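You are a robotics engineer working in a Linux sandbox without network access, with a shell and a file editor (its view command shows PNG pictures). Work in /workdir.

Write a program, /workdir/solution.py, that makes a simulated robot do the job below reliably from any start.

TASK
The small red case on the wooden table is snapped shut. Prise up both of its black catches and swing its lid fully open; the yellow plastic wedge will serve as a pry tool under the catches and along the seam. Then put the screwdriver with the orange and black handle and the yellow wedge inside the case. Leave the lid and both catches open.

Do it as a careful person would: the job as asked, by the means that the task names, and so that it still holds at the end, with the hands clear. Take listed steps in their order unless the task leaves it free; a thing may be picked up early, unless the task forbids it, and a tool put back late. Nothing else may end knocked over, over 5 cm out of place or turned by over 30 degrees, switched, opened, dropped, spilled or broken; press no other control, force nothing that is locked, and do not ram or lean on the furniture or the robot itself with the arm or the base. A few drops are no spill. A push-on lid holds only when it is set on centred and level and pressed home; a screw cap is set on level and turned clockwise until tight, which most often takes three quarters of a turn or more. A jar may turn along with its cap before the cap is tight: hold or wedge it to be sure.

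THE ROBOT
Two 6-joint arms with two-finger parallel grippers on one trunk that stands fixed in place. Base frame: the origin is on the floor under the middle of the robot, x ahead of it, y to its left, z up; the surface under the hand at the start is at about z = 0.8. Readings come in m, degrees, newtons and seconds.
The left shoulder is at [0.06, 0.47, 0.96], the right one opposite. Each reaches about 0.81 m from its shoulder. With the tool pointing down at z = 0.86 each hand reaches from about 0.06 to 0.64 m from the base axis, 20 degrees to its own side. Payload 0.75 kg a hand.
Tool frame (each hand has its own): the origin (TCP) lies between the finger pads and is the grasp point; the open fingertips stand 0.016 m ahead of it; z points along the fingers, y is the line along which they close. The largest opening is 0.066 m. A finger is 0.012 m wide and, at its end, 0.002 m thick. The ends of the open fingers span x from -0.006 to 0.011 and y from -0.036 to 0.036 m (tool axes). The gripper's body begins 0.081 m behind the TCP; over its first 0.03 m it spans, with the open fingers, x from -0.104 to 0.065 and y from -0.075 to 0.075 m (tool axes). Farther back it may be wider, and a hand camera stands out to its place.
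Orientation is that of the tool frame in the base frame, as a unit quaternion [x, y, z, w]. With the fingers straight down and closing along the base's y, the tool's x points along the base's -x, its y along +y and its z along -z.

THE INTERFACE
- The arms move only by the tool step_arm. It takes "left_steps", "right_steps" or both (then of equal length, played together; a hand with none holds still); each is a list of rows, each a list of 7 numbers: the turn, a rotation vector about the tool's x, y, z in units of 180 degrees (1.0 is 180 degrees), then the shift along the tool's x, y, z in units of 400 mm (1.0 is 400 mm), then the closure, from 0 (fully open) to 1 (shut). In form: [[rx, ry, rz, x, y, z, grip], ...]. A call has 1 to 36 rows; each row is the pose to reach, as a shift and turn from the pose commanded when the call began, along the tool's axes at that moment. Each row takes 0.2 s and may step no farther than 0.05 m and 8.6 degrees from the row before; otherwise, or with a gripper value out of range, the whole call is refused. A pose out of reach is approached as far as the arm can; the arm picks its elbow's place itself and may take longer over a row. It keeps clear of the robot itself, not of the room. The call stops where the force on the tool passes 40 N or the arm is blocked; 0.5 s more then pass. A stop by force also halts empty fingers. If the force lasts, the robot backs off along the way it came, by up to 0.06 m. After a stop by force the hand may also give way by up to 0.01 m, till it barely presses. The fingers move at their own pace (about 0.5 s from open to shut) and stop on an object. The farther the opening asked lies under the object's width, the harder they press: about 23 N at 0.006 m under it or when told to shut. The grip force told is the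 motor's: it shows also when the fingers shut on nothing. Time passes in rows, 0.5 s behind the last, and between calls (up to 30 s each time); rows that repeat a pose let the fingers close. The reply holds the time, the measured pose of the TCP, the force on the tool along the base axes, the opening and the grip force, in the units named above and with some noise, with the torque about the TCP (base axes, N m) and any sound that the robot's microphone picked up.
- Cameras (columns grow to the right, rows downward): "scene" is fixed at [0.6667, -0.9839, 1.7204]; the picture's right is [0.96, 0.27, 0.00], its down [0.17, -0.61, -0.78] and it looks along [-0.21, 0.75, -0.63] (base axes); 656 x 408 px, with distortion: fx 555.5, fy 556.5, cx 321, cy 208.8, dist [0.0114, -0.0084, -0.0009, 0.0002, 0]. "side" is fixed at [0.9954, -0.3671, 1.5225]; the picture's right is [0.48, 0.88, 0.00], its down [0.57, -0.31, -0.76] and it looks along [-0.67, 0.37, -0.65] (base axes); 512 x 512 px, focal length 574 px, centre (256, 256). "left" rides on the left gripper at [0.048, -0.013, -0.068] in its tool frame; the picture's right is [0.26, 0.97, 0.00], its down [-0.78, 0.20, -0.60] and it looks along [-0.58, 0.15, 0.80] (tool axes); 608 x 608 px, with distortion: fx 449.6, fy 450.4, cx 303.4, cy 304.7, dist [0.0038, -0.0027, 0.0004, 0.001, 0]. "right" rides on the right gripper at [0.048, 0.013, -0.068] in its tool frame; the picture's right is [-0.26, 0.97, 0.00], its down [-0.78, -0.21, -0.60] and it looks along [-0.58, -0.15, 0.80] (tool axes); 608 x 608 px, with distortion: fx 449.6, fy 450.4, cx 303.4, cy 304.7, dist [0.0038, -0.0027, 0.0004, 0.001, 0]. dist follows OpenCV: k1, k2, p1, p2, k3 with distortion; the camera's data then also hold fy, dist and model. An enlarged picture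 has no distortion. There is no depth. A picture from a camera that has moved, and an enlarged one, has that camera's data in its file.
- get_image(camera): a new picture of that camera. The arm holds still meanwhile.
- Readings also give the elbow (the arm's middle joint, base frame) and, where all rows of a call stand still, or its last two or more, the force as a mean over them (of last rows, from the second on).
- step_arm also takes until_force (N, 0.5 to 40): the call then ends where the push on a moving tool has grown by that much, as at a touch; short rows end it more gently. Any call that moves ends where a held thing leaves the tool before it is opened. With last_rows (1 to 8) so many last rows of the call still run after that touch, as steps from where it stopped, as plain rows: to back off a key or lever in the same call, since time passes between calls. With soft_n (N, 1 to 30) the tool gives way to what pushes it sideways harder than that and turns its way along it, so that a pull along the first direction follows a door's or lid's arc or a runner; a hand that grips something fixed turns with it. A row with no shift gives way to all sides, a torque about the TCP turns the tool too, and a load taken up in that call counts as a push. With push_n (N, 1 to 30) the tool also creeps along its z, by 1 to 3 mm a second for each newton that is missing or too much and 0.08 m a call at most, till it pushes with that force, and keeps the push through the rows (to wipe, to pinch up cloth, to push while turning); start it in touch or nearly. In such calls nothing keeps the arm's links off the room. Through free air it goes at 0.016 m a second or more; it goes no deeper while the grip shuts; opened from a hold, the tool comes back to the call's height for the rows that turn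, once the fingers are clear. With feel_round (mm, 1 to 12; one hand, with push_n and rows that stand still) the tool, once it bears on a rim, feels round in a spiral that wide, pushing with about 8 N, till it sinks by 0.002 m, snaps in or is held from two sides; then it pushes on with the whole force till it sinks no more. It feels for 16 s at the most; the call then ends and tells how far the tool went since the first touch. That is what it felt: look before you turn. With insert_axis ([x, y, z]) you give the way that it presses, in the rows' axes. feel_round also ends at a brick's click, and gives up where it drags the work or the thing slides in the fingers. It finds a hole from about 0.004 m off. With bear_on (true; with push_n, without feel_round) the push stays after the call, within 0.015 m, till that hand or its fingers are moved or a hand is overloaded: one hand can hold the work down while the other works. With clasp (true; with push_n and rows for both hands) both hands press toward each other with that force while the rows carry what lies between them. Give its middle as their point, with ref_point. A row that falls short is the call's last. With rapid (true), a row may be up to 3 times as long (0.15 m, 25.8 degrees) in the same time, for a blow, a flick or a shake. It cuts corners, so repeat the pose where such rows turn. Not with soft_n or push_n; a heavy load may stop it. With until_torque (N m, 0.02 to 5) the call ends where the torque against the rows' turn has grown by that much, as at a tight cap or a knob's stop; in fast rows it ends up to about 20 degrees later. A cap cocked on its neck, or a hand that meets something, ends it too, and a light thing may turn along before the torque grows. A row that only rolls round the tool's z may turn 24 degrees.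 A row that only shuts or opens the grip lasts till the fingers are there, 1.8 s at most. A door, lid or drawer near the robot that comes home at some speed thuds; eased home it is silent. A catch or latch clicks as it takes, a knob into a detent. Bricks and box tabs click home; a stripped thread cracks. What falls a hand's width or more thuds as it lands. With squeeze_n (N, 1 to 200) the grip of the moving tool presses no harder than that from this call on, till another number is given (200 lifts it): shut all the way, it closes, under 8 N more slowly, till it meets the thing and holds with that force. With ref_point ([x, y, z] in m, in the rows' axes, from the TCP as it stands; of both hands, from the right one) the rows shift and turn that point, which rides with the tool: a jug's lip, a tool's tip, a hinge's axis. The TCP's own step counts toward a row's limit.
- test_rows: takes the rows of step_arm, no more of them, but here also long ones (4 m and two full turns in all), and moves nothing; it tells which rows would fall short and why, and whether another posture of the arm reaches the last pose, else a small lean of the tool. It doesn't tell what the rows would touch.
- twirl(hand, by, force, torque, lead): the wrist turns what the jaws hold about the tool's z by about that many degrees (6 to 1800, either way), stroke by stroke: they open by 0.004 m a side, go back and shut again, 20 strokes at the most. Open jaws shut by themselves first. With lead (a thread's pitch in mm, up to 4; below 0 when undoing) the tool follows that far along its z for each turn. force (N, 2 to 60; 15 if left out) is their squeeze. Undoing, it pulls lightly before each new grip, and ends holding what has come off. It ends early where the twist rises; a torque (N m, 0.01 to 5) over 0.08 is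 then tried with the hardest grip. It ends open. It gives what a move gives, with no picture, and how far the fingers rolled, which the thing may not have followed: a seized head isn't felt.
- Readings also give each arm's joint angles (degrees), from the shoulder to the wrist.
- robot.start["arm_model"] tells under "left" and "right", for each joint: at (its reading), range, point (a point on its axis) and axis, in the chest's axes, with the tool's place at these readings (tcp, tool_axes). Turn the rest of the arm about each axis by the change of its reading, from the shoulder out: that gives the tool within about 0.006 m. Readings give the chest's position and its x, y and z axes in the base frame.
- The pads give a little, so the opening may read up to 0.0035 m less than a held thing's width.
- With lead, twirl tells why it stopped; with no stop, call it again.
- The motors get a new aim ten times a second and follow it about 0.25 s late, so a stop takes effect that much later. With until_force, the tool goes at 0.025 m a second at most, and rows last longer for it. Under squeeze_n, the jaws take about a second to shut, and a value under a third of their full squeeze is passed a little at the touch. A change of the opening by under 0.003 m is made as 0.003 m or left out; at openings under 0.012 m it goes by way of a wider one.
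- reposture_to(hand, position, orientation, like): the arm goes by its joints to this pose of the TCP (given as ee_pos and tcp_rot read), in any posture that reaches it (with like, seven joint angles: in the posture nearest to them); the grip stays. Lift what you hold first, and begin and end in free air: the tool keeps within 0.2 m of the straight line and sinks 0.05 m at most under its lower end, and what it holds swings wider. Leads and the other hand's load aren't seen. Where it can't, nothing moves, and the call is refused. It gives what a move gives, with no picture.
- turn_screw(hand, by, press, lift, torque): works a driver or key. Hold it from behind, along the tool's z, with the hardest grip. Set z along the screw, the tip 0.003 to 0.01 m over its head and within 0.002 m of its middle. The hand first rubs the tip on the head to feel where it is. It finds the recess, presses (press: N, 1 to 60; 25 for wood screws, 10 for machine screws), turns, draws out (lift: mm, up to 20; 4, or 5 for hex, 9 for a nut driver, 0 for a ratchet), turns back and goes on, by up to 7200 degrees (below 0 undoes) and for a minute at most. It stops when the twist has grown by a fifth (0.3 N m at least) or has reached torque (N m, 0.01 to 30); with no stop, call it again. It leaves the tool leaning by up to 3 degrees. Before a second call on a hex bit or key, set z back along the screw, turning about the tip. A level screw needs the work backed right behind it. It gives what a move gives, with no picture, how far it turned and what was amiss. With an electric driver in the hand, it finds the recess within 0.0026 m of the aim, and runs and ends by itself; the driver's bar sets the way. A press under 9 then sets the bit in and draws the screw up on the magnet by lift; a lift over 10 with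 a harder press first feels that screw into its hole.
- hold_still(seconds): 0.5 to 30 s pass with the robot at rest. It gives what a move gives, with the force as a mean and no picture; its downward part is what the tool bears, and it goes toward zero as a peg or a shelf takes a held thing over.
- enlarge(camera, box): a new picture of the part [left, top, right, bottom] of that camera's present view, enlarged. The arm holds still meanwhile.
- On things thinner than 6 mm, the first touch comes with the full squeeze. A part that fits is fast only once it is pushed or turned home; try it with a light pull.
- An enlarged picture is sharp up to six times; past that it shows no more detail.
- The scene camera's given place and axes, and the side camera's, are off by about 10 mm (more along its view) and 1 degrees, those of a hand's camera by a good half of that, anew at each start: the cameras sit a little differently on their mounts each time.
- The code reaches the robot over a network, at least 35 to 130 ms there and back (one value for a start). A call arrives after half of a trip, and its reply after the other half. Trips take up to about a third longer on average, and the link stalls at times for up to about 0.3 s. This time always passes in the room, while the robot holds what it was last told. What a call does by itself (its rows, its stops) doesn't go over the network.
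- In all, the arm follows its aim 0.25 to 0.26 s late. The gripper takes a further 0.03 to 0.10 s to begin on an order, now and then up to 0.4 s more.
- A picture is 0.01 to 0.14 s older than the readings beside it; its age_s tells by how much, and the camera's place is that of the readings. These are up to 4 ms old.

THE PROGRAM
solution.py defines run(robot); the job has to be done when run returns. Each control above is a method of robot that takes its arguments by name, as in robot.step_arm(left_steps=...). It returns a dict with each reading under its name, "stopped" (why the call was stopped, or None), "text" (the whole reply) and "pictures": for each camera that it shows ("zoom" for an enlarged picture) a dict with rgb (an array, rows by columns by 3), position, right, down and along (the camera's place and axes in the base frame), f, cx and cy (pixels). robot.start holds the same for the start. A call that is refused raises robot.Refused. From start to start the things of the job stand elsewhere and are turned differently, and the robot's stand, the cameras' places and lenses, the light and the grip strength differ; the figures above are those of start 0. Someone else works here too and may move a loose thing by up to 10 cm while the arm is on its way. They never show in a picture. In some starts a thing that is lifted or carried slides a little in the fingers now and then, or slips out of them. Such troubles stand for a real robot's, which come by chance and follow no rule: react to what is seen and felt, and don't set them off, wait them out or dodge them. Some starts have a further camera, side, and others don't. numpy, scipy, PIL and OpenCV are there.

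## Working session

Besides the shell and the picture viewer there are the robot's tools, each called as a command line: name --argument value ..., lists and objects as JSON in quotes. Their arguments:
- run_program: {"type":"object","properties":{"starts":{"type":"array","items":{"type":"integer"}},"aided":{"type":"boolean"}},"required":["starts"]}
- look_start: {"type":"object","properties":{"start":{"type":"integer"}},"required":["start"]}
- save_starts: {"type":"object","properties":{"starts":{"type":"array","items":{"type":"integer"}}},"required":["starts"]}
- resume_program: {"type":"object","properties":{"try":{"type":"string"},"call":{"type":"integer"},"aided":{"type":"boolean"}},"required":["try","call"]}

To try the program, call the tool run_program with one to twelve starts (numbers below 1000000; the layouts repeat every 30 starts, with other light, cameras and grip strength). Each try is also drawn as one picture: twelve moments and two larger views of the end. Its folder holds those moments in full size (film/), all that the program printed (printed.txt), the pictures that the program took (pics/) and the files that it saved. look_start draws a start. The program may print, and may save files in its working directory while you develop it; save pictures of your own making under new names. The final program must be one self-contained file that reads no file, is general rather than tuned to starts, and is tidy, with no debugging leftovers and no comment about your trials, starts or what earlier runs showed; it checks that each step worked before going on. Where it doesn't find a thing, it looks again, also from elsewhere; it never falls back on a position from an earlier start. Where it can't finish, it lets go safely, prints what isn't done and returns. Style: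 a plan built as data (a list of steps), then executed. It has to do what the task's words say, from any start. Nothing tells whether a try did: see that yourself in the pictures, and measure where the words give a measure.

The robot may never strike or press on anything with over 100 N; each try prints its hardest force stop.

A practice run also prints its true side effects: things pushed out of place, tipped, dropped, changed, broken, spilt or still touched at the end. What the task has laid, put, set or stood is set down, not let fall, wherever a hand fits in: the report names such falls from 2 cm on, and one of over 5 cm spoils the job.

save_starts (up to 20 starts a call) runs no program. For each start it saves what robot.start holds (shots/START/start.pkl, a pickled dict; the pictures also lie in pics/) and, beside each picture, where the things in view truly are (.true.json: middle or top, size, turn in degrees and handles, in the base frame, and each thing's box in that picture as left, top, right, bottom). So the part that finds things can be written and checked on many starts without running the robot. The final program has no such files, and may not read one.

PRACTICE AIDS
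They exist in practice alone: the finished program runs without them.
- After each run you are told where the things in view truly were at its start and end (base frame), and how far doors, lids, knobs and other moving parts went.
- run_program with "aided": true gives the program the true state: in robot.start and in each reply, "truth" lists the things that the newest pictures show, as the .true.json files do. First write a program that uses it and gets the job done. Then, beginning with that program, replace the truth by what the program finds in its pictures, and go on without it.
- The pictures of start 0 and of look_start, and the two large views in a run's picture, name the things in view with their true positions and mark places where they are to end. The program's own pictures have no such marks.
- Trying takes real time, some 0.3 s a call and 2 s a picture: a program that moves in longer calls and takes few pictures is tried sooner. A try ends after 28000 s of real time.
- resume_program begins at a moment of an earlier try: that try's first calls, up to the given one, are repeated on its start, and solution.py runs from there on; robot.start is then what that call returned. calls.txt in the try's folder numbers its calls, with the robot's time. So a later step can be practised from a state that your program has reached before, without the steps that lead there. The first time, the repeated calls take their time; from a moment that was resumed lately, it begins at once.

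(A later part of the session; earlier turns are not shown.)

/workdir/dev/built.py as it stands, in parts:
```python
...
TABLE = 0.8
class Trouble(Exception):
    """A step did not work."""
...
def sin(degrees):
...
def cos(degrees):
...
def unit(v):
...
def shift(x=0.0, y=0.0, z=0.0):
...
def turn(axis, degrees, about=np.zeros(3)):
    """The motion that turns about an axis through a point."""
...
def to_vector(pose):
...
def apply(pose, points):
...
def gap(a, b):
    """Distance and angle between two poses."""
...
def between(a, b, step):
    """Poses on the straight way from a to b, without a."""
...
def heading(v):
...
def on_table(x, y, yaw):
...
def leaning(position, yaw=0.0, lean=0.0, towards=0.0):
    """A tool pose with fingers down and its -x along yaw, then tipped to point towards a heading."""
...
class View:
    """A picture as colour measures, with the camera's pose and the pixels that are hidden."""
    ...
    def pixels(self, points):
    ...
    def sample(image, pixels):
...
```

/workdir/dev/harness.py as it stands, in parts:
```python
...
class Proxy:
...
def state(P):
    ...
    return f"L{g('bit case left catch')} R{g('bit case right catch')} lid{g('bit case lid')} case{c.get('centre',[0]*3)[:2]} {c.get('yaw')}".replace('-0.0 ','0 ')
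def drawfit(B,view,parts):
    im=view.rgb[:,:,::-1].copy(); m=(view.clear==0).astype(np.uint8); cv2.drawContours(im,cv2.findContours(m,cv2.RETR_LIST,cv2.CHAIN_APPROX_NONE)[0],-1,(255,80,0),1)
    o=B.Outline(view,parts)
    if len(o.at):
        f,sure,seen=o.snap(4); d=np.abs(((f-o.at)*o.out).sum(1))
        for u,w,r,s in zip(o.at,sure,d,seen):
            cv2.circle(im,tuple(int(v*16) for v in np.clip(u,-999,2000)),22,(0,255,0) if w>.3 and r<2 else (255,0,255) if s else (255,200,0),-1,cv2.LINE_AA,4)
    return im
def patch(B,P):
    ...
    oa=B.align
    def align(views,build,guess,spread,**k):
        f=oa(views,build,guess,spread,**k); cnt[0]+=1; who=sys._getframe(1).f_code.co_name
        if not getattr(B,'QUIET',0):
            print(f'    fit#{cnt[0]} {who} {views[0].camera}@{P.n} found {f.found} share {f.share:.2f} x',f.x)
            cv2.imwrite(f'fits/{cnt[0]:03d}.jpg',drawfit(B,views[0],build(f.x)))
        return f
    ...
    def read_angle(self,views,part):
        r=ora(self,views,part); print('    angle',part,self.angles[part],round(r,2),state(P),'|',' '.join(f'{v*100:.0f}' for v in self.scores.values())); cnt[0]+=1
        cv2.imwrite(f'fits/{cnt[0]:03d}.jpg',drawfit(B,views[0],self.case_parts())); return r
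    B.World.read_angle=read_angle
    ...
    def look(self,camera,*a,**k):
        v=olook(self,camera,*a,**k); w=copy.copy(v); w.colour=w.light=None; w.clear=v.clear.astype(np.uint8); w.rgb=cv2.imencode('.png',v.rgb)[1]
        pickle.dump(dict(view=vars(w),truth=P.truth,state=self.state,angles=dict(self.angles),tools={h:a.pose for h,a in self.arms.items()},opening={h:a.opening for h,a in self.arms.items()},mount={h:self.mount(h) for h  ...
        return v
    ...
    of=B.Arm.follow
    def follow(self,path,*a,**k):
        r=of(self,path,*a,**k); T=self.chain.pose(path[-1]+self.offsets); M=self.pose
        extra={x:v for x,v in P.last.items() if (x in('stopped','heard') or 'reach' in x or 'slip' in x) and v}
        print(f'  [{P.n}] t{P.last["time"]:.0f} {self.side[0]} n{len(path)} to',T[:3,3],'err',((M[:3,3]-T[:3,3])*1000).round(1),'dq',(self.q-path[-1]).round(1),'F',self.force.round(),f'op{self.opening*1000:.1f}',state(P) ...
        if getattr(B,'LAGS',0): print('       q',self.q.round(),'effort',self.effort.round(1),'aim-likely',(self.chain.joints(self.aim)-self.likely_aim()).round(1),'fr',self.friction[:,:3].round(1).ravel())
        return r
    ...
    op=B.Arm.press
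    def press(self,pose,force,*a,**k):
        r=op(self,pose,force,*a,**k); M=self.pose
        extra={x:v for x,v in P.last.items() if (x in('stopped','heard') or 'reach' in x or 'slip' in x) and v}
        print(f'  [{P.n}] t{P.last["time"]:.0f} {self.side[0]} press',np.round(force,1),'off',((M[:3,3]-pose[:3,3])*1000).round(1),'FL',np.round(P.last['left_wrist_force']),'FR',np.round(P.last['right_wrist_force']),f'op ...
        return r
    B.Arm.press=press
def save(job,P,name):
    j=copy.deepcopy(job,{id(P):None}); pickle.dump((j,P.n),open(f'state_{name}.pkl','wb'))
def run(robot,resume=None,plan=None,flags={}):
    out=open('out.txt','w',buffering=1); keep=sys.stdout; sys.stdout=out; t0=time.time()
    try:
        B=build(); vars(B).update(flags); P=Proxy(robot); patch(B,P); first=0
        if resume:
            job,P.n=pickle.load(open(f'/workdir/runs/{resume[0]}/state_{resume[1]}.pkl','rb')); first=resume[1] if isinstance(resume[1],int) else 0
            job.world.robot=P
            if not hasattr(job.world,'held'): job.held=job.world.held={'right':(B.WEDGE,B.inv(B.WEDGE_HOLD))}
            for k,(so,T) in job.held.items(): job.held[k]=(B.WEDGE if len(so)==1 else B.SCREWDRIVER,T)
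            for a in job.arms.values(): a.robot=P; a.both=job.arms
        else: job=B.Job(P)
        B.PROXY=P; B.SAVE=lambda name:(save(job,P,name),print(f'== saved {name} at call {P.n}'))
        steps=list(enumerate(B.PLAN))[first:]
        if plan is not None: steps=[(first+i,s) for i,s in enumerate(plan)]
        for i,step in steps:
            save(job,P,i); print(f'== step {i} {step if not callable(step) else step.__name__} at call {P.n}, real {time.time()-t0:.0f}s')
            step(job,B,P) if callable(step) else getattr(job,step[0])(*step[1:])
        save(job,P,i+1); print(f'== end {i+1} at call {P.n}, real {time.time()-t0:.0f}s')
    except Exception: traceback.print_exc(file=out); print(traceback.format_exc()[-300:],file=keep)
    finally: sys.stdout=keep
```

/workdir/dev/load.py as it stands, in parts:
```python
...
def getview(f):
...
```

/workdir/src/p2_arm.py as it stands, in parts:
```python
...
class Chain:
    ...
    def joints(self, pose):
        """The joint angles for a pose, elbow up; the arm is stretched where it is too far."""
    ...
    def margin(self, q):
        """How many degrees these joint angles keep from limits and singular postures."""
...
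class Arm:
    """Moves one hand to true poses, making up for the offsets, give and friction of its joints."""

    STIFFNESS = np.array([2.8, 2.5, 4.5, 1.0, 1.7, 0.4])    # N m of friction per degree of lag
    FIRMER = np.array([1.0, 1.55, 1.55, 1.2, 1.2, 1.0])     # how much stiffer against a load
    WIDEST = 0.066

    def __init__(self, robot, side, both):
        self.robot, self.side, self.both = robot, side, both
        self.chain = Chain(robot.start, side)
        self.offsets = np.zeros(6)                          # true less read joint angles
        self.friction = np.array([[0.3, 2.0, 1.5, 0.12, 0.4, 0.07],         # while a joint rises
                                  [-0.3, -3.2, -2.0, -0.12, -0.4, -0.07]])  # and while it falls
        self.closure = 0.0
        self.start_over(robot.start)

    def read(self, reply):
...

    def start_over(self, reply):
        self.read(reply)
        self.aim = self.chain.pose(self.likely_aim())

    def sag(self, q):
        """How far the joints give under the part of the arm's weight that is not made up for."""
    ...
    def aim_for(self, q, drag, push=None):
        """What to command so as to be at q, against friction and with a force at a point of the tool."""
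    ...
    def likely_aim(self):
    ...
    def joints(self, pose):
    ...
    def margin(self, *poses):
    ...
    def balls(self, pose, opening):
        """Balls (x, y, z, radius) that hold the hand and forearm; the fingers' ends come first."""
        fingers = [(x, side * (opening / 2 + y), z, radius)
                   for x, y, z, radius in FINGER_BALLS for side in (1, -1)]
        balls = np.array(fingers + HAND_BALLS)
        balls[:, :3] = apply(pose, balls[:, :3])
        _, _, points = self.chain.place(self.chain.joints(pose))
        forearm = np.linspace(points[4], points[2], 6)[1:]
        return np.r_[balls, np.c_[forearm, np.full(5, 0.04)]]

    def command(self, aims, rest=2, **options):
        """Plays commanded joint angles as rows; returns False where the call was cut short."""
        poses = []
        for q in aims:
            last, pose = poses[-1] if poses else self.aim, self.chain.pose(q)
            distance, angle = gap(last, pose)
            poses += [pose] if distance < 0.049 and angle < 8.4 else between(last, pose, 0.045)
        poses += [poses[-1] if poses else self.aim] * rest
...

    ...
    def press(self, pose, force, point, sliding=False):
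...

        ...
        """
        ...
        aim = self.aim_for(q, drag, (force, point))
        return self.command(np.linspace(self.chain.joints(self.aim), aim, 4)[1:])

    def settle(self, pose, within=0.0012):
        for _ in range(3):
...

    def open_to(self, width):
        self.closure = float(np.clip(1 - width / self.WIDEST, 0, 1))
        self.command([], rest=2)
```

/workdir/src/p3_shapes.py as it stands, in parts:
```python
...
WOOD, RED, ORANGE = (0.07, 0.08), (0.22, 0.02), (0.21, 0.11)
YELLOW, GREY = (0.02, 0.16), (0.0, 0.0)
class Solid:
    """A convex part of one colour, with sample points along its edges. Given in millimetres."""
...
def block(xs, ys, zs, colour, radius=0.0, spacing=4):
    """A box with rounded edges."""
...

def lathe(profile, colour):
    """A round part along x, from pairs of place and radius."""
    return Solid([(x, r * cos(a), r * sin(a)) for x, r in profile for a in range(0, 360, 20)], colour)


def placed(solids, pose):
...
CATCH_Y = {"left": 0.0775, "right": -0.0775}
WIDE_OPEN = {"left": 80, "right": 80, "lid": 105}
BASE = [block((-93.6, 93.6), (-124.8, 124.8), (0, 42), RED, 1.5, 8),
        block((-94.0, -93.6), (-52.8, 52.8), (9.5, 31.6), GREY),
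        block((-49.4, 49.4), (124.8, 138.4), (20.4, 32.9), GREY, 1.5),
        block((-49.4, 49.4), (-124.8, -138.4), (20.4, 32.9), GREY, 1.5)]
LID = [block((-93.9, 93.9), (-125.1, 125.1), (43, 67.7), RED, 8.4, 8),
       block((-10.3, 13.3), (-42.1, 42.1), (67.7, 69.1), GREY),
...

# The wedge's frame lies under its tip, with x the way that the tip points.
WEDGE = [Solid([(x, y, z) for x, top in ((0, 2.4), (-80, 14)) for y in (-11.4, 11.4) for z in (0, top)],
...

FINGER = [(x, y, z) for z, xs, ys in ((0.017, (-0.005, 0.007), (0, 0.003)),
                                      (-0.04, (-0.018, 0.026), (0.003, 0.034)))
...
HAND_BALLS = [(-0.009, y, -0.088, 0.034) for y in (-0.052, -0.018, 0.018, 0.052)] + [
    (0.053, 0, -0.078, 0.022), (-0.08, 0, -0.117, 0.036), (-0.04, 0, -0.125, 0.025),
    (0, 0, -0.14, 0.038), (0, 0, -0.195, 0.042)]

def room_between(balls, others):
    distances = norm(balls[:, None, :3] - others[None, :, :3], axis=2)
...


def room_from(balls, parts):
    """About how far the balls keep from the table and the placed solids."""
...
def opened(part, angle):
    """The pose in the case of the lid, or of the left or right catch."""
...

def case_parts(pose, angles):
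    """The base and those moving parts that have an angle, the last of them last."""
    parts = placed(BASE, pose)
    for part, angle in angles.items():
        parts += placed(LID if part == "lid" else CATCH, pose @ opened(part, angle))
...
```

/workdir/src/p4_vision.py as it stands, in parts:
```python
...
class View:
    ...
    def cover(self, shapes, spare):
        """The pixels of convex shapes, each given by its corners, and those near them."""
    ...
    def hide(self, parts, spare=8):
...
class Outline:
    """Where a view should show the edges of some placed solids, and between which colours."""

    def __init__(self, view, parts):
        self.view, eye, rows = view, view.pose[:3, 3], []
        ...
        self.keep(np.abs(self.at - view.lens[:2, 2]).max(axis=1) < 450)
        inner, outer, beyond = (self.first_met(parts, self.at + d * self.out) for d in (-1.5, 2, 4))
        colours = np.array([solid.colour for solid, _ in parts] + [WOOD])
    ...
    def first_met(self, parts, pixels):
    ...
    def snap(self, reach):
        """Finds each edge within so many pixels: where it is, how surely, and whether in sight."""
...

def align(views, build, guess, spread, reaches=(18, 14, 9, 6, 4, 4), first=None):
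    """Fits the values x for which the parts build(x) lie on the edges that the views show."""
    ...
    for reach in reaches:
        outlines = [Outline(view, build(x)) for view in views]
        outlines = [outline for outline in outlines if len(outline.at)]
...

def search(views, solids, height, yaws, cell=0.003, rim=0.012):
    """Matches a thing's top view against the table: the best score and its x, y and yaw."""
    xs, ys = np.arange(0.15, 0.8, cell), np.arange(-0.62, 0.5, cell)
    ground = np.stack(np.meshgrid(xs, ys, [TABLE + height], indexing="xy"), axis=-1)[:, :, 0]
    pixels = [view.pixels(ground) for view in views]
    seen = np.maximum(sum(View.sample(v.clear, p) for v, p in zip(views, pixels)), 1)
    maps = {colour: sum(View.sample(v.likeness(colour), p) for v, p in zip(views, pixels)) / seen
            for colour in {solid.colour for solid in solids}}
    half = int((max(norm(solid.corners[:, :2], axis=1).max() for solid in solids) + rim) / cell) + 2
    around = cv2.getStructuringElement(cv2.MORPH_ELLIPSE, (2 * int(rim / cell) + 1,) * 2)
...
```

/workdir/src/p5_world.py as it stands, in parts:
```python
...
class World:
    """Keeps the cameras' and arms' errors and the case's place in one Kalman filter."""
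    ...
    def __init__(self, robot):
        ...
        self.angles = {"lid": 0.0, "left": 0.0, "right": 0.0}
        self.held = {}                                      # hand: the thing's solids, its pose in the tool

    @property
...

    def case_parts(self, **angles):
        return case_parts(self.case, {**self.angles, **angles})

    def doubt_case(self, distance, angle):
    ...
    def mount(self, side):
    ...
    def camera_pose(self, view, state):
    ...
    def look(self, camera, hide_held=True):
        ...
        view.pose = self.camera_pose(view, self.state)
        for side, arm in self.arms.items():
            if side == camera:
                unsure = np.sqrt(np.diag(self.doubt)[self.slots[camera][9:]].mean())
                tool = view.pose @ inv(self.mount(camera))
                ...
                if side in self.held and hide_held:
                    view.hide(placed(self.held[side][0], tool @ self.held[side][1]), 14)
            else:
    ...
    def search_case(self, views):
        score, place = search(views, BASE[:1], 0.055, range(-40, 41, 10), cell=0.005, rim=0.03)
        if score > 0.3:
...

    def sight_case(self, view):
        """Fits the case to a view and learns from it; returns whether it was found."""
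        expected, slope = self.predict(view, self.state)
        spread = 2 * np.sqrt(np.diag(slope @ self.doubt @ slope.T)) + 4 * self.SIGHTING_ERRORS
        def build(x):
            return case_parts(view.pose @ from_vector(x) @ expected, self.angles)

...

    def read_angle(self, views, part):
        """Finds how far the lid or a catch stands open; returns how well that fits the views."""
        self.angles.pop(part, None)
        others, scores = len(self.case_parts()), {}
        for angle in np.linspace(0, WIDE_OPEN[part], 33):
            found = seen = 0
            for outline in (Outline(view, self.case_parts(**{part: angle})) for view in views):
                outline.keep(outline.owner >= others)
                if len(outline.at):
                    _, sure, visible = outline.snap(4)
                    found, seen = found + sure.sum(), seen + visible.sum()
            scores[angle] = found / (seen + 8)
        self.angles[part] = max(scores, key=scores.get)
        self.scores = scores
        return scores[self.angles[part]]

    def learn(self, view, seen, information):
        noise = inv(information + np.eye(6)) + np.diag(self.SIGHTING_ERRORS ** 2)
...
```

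```bash
cd /workdir; d=$(ls -d runs/* | tail -1); cat $d/out.txt | sed -E 's/dq \[[^]]*\] //' | cut -c1-630; python dev/vw.py 019 4 420 $(ls $d/views | cut -c1-3)
```

```text
== step 7 peek at call 133, real 0s
  [134] t251 r n5 to [ 0.45  -0.07   1.047] err [-0.1 -1.5  5.1] F [11. 16.  1.] op20.9 L80.0 R80.0 lid105.0 case[0.47, 0.01] -90.0 
  [135] t255 r n14 to [ 0.36 -0.47  1.09] err [-1.6 -0.7  2.2] F [14.  1.  5.] op20.9 L80.0 R80.0 lid105.0 case[0.47, 0.01] -90.0 
  [139] t264 l n17 to [0.429 0.031 1.008] err [ 1.1  0.5 -2.5] F [-10.  18.  -4.] op66.1 L80.0 R80.0 lid105.0 case[0.47, 0.01] -90.0 
    fit#1 sight_case left@140 found 171 share 0.80 x [ 0.005 -0.005  0.009  0.     0.    -0.002]
    learn innov [-1.  -0.9 -1.8] [ 0.3 -0.3  0.5] chi 13 case [ 0.469  0.008 -0.157]
  [141] t267 l n6 to [0.431 0.04  0.986] err [-1.3  0.  -0.3] F [ 10. -17.   1.] op66.1 L80.0 R80.0 lid105.0 case[0.47, 0.01] -90.0 
    fit#2 sight_case left@142 found 144 share 0.82 x [ 0.004 -0.009  0.001  0.001  0.001 -0.001]
    learn innov [-0.9  0.2 -0.8] [ 0.2 -0.5  0. ] chi 6 case [ 0.469  0.008 -0.149]
  [143] t274 l n14 to [0.417 0.128 0.934] err [-1.8  0.6  0.1] F [ 11. -10.  -1.] op66.1 L80.0 R80.0 lid105.0 case[0.47, 0.01] -90.0 
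    fit#3 sight_case left@144 found 118 share 0.77 x [ 0.003 -0.001  0.008  0.001  0.001 -0.002]
    learn innov [ 0.6 -0.3 -1.9] [ 0.2 -0.1  0.4] chi 11 case [ 0.469  0.008 -0.102]
  [145] t279 l n17 to [0.349 0.013 1.022] err [ 0.1 -0.5 -1.9] F [-5.  9. -3.] op66.1 L80.0 R80.0 lid105.0 case[0.47, 0.01] -90.0 
    fit#4 sight_case left@146 found 183 share 0.72 x [0.012 0.003 0.005 0.    0.001 0.002]
    fit#5 sight_case left@146 found 184 share 0.72 x [0.016 0.001 0.004 0.001 0.002 0.002]
    learn innov [ 0.9 -1.9  1.9] [0.7 0.1 0.3] chi 15 case [ 0.469  0.008 -0.072]
{'name': 'cross screwdriver', 'centre': [0.327, 0.207, 0.815], 'size': [0.204, 0.034, 0.031], 'yaw': -16.0, 'tilt': 0, 'foot_top_z': [0.8, 0.831], 'handles': [[0.273, 0.223, 0.815]]}
  [147] t284 l n14 to [0.257 0.206 0.974] err [-0.5  0.1  1.1] F [  8. -12.   2.] op66.1 L80.0 R80.0 lid105.0 case[0.47, 0.01] -90.0 
  [149] t288 l n16 to [0.308 0.277 0.939] err [ 0.4 -0.5  1.5] F [10. -9.  1.] op66.1 L80.0 R80.0 lid105.0 case[0.47, 0.01] -90.0 
  [151] t293 l n7 to [0.301 0.232 0.954] err [1.1 0.1 1.2] F [  7. -10.   1.] op66.1 L80.0 R80.0 lid105.0 case[0.47, 0.01] -90.0 
  [154] t302 l n35 to [0.31  0.166 0.952] err [-0.7  0.6 -1.7] F [-9. 10. -4.] op66.1 L80.0 R80.0 lid105.0 case[0.47, 0.01] -90.0 
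  [157] t312 l n40 to [0.341 0.213 0.898] err [-0.7  0.3 -1.7] F [ 0. -2.  6.] op66.1 L80.0 R80.0 lid105.0 case[0.47, 0.01] -90.0 
[{'name': 'bit case inside', 'top': [0.47, 0.01, 0.805], 'size': [0.226, 0.166], 'yaw': -90.0}, {'name': 'driver bit', 'centre': [0.426, -0.043, 0.808], 'size': [0.05, 0.007, 0.006], 'yaw': 163.0, 'tilt': 0, 'foot_top_z': [0.805, 0.811]}]
  [160] t323 l n22 to [0.36 0.47 1.09] err [-0.8  0.1  0.4] F [ 2. -1. -7.] op66.1 L80.0 R80.0 lid105.0 case[0.47, 0.01] -90.0 
== end 8 at call 160, real 139s
```

View /workdir/dev/a.png

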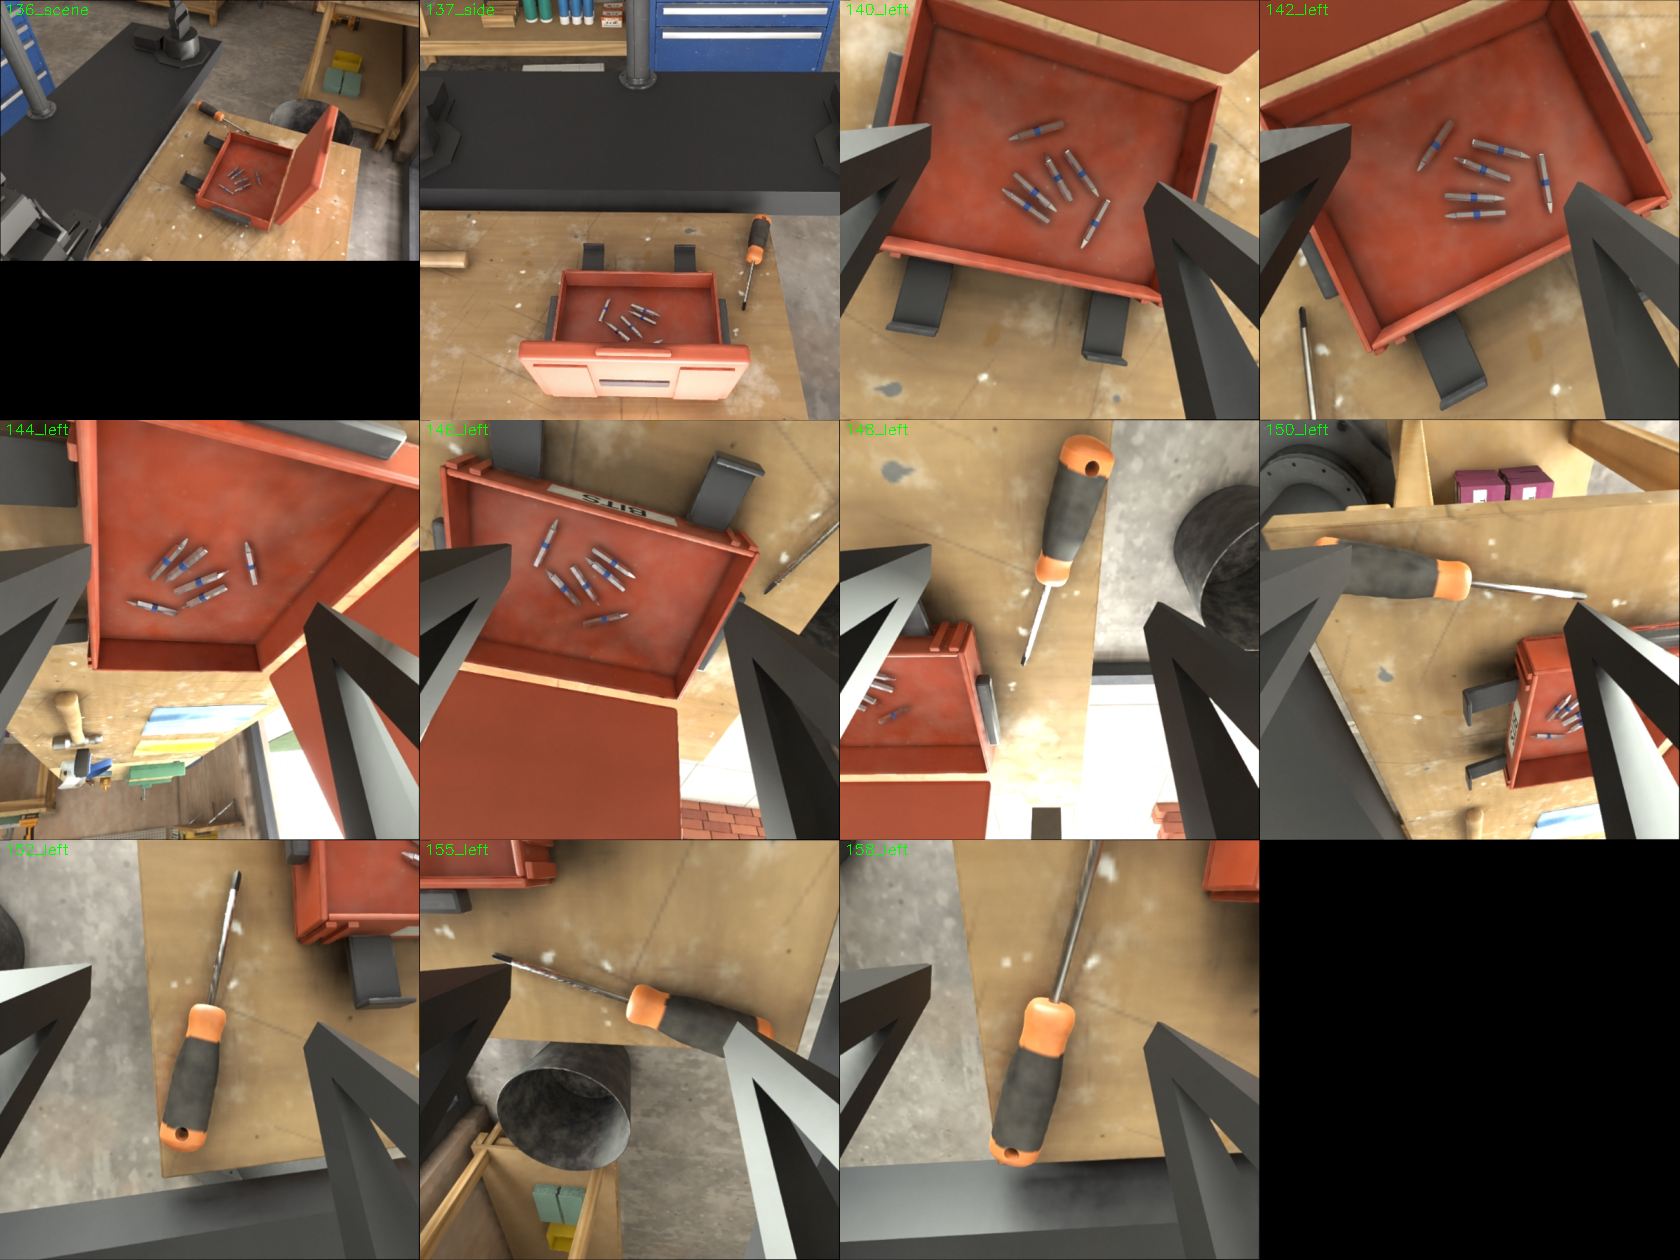

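```bash
cd /workdir; cat > dev/t14.py <<'E'
from load import *
def rect(v,T,xs,ys,z):
    g=np.stack(np.meshgrid(xs,ys,[z],indexing='xy'),-1)[:,:,0]; return View.sample(v.rgb,v.pixels(apply(T,g)))[:,:,::-1].copy()
def grid(im,xs,ys,step=.02):
    for x in np.arange(-.2,.21,step):
        i=np.abs(xs-x).argmin()
        if 0<i<len(xs)-1: im[::4,i]=(0,255,0); cv2.putText(im,f'{x*1000:.0f}',(i,10),0,.35,(0,255,255),1)
    for y in np.arange(-.2,.21,step):
        i=np.abs(ys-y).argmin()
        if 0<i<len(ys)-1: im[i,::4]=(0,255,0); cv2.putText(im,f'{y*1000:.0f}',(0,i),0,.35,(0,255,255),1)
    return im
v=getview('runs/019_start6/views/140_left.pkl'); C=on_table(*v.d['state'][:3]); xs=np.arange(-.11,.11,.0004); ys=np.arange(.14,-.14,-.0004)
a=np.hstack([grid(rect(v,C,xs,ys,z),xs,ys) for z in (.006,.042)])
R=[]
for c in (148,152,158):
    v=getview(f'runs/019_start6/views/{c}_left.pkl'); T=on_table(.327,.207,-16); xs=np.arange(-.11,.11,.0002); ys=np.arange(.025,-.025,-.0002)
    R.append(grid(rect(v,T,xs,ys,.015),xs,ys,.01))
b=np.vstack(R); w=min(a.shape[1],b.shape[1]); cv2.imwrite('dev/a.png',np.vstack([a[:,:w],b[:,:w]]))
E
python dev/t14.py
```

```text
(no output)
```

View /workdir/dev/a.png

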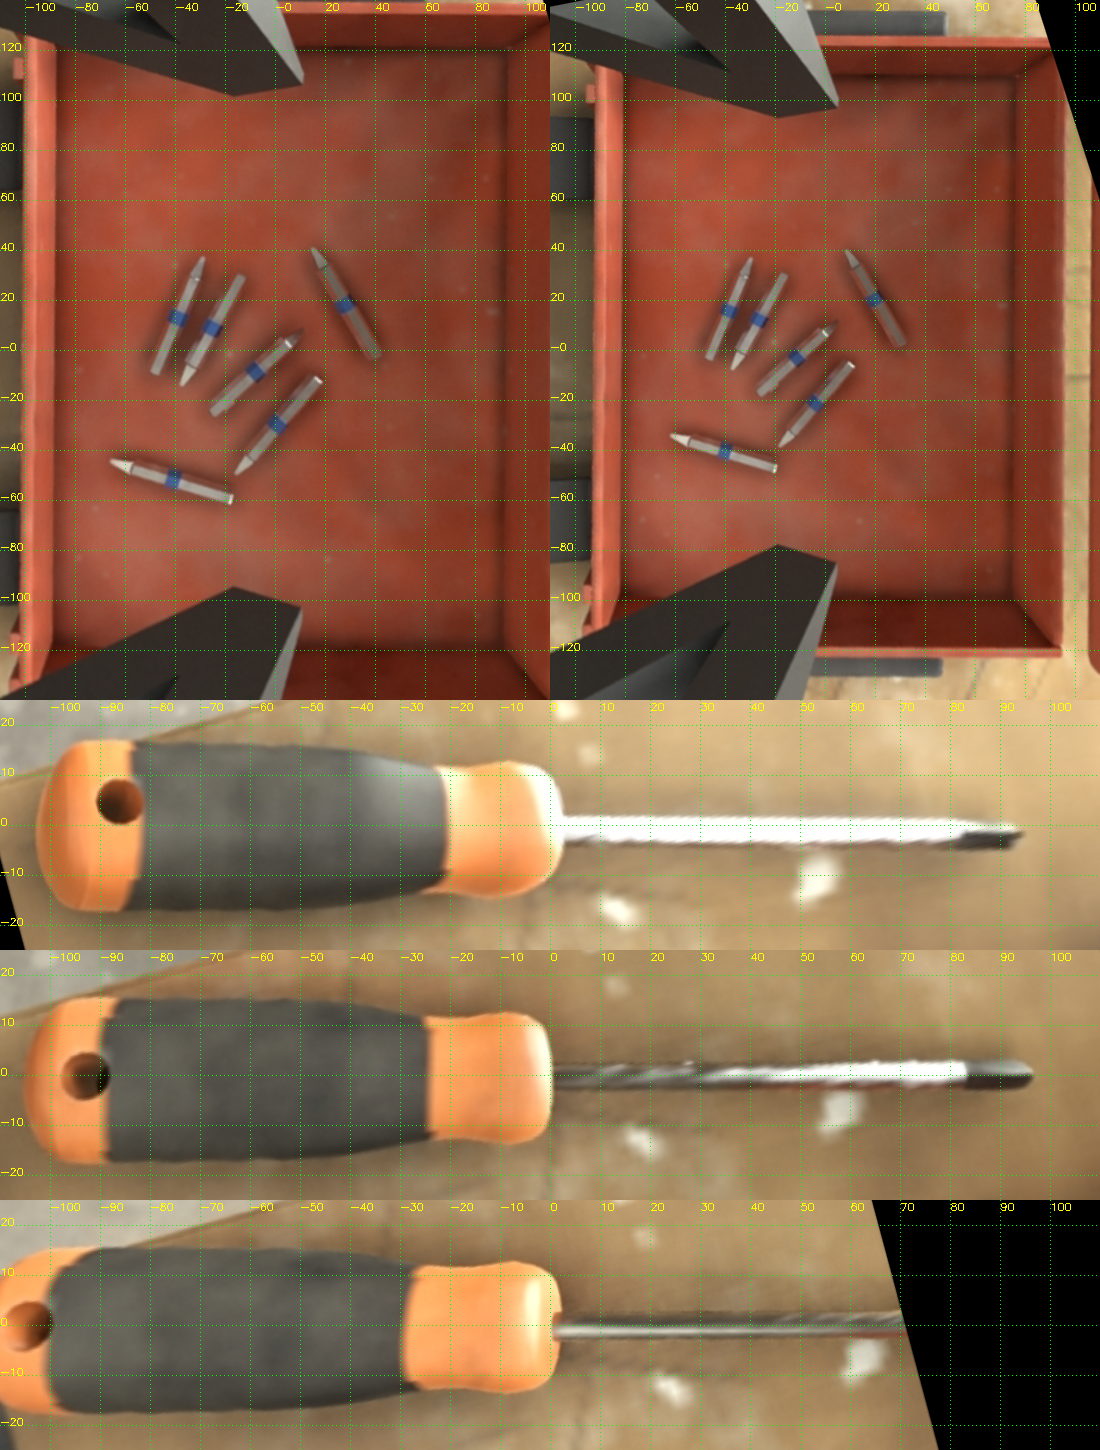

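```bash
cd /workdir; cp -r src dev/src_019; python - <<'E'
# ---------------- arm
s=open('src/p2_arm.py').read()
a=s.index('    def command(self'); b=s.index('    def follow(self')
s=s[:a]+'''    def command(self, aims, rest=2):
        """Plays commanded joint angles as rows. A stop resets the commanded poses of both arms."""
        poses = []
        for q in aims:
            last, pose = poses[-1] if poses else self.aim, self.chain.pose(q)
            distance, angle = gap(last, pose)
            poses += [pose] if distance < 0.049 and angle < 8.4 else between(last, pose, 0.045)
        poses += [poses[-1] if poses else self.aim] * rest
        for first in range(0, len(poses), 36):
            part = poses[first:first + 36]
            rows = [to_vector(inv(self.aim) @ pose) / np.repeat([np.pi, 0.4], 3) for pose in part]
            rows = [row.tolist() + [float(self.closure)] for row in rows]
            reply = self.robot.step_arm(**{f"{self.side}_steps": rows})
            self.aim = part[-1]
            for arm in self.both.values():
                arm.read(reply)
                if reply["stopped"]:
                    arm.start_over()
            if reply["stopped"]:
                raise Trouble(reply["stopped"])
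            if any("out of reach" in key for key in reply):
                self.start_over()
                raise Trouble(f"the {self.side} hand fell short")

'''+s[b:]
s=s.replace('''        self.start_over(robot.start)
''','''        self.read(robot.start)
        self.start_over()
''')
s=s.replace('''    def start_over(self, reply):
        self.read(reply)
        self.aim''','''    def start_over(self):
        self.aim''')
a=s.index('    def follow(self'); b=s.index('    def press(self')
s=s[:a]+'''    def follow(self, path, push=None, rest=2, free=False):
        """Goes through joint angles, each commanded ahead by the friction of its direction.

        A move that ends in free air also teaches the friction and where the command really lies.
        """
        last = ([self.q] + path)[-2]
        if np.abs(path[-1] - last).max() > 1.5:
            path = path[:-1] + [last + part * (path[-1] - last) for part in (0.6, 0.9, 1)]
        rising, falling = self.friction
        drag = (self.chain.joints(self.aim) - self.q + self.sag(self.q)) * self.STIFFNESS
        drag, aims, origin = np.clip(drag, falling, rising), [], self.q
        for last, q in zip([origin] + path, path):
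            drag += (np.where(q > last, rising, falling) - drag) * np.minimum(1, np.abs(q - last) / 0.15)
            aims.append(self.aim_for(q, drag, push))
        self.command(aims, rest)
        if free and gap(self.pose, self.chain.pose(q + self.offsets))[0] > 0.012:
            self.start_over()
        elif free and self.q[2] > 50:
            self.aim = self.chain.pose((aims[-1] + self.likely_aim()) / 2)
            taught = np.isclose(drag, self.friction, rtol=0.02) & (np.abs(self.q - origin) > 1)
            self.friction += 0.3 * taught * np.clip(self.effort - self.friction, 0.4 * falling, 0.4 * rising)

    def line(self, *poses, step=0.02, **options):
        """Goes straight from pose to pose."""
        way = [self.pose]
        for pose in poses:
            way += between(way[-1], pose, step)
        path = [self.joints(pose) for pose in way[1:]]
        if min(self.chain.margin(q) for q in path) < min(-6, self.chain.margin(self.q) - 1):
            raise Trouble(f"the {self.side} hand cannot reach that far")
        self.follow(path, **options)

    def joint_path(self, poses):
        """A way through poses by the joints, which takes the wrist the right way round."""
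        path = [self.q]
        for goal in map(self.joints, poses):
            count = int(max(np.abs(goal - path[-1]) / [4, 4, 6, 7, 7, 7])) + 1
            path += list(np.linspace(path[-1], goal, count + 1)[1:])
        return path[1:]

'''+s[b:]
s=s.replace("        return self.command(np.linspace(self.chain.joints(self.aim), aim, 4)[1:])","        self.command(np.linspace(self.chain.joints(self.aim), aim, 4)[1:])")
a=s.index('    def settle(self'); b=s.index('    def open_to')
s=s[:a]+'''    def settle(self, pose):
        """Goes straight to a pose in free air, and once more if it ends up off."""
        self.line(pose, step=0.012, free=True)
        if gap(self.pose, pose)[0] > 0.003:
            self.line(pose, free=True)

'''+s[b:]
s=s.replace('''        forearm = np.linspace(points[4], points[2], 6)[1:]
        return np.r_[balls, np.c_[forearm, np.full(5, 0.04)]]''','''        links = np.r_[np.linspace(points[4], points[2], 7)[1:], np.linspace(points[2], points[1], 6)[1:]]
        return np.r_[balls, np.c_[links, np.full(len(links), 0.04)]]''')
s=s.replace('that hold the hand and forearm; the fingers\' ends come first','that hold the hand and the arm; the fingers come first')
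s=s.replace('''    WIDEST = 0.066
''','')
s=s.replace('self.WIDEST','WIDEST')
open('src/p2_arm.py','w').write(s)

# ---------------- shapes
s=open('src/p3_shapes.py').read()
s=s.replace('''def lathe(profile, colour):
    """A round part along x, from pairs of place and radius."""
    return Solid([(x, r * cos(a), r * sin(a)) for x, r in profile for a in range(0, 360, 20)], colour)
''','''def lathe(profile, height, colour):
    """A round part along x, from pairs of place and radius."""
    corners = [(x, r * cos(a), height + r * sin(a)) for x, r in profile for a in range(0, 360, 20)]
    return Solid(corners, colour)
''')
a=s.index('LID = [block'); 
s=s[:a]+'''TRAY = [block((-93.6, 93.6), (-124.8, 124.8), (0, 5), RED), *BASE[2:],
        *(block((89 * way, 94 * way), (-124.8, 124.8), (0, 42), RED) for way in (1, -1)),
        *(block((-93.6, 93.6), (120 * way, 125 * way), (0, 42), RED) for way in (1, -1))]
FLOOR, LID_TOP = 0.005, 0.069
'''+s[a:]
a=s.index("# The wedge's frame lies"); b=s.index('FINGER = [')
s=s[:a]+'''# A thing's frame lies on the ground under it, with x towards its tip. `body` is what shows from
# afar. It is taken at `grip`, which the fingertips pass by `depth`, and is `width` wide there.
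# `balls` (x, y, z, radius) hold it. The hand may lean about its length by up to `roll`.
Thing = namedtuple("Thing", "name side solids body grip depth width balls roll")
WEDGE_PARTS = [Solid([(x, y, z) for x, top in ((0, 2.4), (-80, 14)) for y in (-11.4, 11.4) for z in (0, top)],
                     YELLOW, 2)]
WEDGE = Thing("wedge", "right", WEDGE_PARTS, WEDGE_PARTS, np.array([-0.048, 0, 0.0045]), 0.004, 0.022,
              np.array([(x, 0, 0.011, 0.012) for x in np.linspace(-0.072, -0.008, 6)]), 8)
HANDLE = [lathe([(-49, 6), (-47, 11), (-42, 15), (-31, 16.3)], 15.5, ORANGE),
          lathe([(-31, 16.3), (0, 16), (14, 15), (32, 12)], 15.5, GREY),
          lathe([(32, 12), (48, 13), (54, 11), (56, 7)], 15.5, ORANGE)]
SCREWDRIVER = Thing("screwdriver", "left", HANDLE + [lathe([(56, 2.8), (153, 2.8)], 15.5, GREY)], HANDLE,
                    np.array([0.0, 0, 0.0155]), 0.011, 0.032,
                    np.array([(x, 0, 0.0155, 0.0165 if x < 0.02 else 0.013 if x < 0.05 else 0.003)
                              for x in np.linspace(-0.034, 0.15, 15)]), 20)

WIDEST, FINGERTIP = 0.066, 0.016
'''+s[b:]
s=s.replace('''def room_between(balls''','''def moved(balls, pose):
    return np.c_[apply(pose, balls[:, :3]), balls[:, 3]]


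def fingertips(pose, opening):
    """The corners of the fingers' ends."""
    return apply(pose, list(product((-0.005, 0.007), (-opening / 2, opening / 2), [FINGERTIP])))


def room_between(balls''')
s=s.replace('''def case_parts(pose, angles):
    """The base and those moving parts that have an angle, the last of them last."""
    parts = placed(BASE, pose)
''','''def case_parts(pose, angles, base=BASE):
    """The base and those moving parts that have an angle."""
    parts = placed(base, pose)
''')
open('src/p3_shapes.py','w').write(s)
s=open('src/p2_arm.py').read()
s=s.replace('''        balls = np.array(fingers + HAND_BALLS)
        balls[:, :3] = apply(pose, balls[:, :3])
''','')
s=s.replace("return np.r_[balls, np.c_[links","return np.r_[moved(np.array(fingers + HAND_BALLS), pose), np.c_[links")
open('src/p2_arm.py','w').write(s)

# ---------------- vision
s=open('src/p4_vision.py').read()
s=s.replace('''    """Where a view should show the edges of some placed solids, and between which colours."""

    def __init__(self, view, parts):''','''    """Where a view should show the edges of placed solids among others, and between which colours."""

    def __init__(self, view, parts, among=()):''')
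s=s.replace('''        inner, outer, beyond = (self.first_met(parts''','''        parts = parts + list(among)
        inner, outer, beyond = (self.first_met(parts''')
s=s.replace("reaches=(18, 14, 9, 6, 4, 4), first=None):","among=(), reaches=(18, 14, 9, 6, 4, 4), first=None):")
s=s.replace("outlines = [Outline(view, build(x)) for view in views]","outlines = [Outline(view, build(x), among) for view in views]")
a=s.index('def search(')
s=s[:a]+'''def search(views, solids, height, yaws, cell=0.003, rim=0.012):
    """Matches a thing's top view against the views: the best score and its x, y and yaw.

    `height` gives the thing's height over the table at any place.
    """
    xs, ys = np.arange(0.12, 0.8, cell), np.arange(-0.62, 0.5, cell)
    ground = np.stack(np.meshgrid(xs, ys, [TABLE]), axis=-1)[:, :, 0]
    ground[..., 2] += height(ground)
'''+s[s.index("    pixels = [view.pixels(ground) for view in views]"):]
open('src/p4_vision.py','w').write(s)

# ---------------- world
s=open('src/p5_world.py').read()
s=s.replace('''        self.held = {}                                      # hand: the thing's solids, its pose in the tool
''','''        self.held = {}                                      # hand: a thing and its pose in the tool
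        self.lying = {}                                     # name: a thing and its pose
''')
s=s.replace('''    def case_parts(self, **angles):
        return case_parts(self.case, {**self.angles, **angles})
''','''    def scenery(self, but=None):
        """The case and the things that are known to lie about."""
        angles = {part: angle for part, angle in self.angles.items() if part != but}
        parts = case_parts(self.case, angles, TRAY)
        for name, (thing, pose) in self.lying.items():
            parts += placed(thing.solids, pose) if name != but else []
        return parts

    def ground(self, points):
        """How high over the table a thing would lie at these places."""
        over_case = (np.abs(apply(inv(self.case), points)[..., :2]) < [0.094, 0.125]).all(axis=-1)
        return over_case * (FLOOR if self.angles["lid"] > 45 else LID_TOP)
''')
s=s.replace('''        for side, arm in self.arms.items():
            if side == camera:''','''        for side, arm in self.arms.items():
            arm.read(reply)
            if side == camera:''')
s=s.replace("view.hide(placed(self.held[side][0], tool","view.hide(placed(self.held[side][0].solids, tool")
s=s.replace("search(views, BASE[:1], 0.055, range","search(views, BASE[:1], lambda _: 0.055, range")
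s=s.replace('''    def sight_case(self, view):
        """Fits the case to a view and learns from it; returns whether it was found."""
''','''    def sight_case(self, view, but=None):
        """Fits the case, but for one moving part, to a view and learns from it; returns whether found."""
        angles = {part: angle for part, angle in self.angles.items() if part != but}
''')
s=s.replace("@ expected, self.angles)","@ expected, angles)")
a=s.index('    def read_angle'); b=s.index('    def learn(self')
s=s[:a]+'''    def read_angle(self, views, part):
        """Finds how far the lid or a catch stands open."""
        scores = {}
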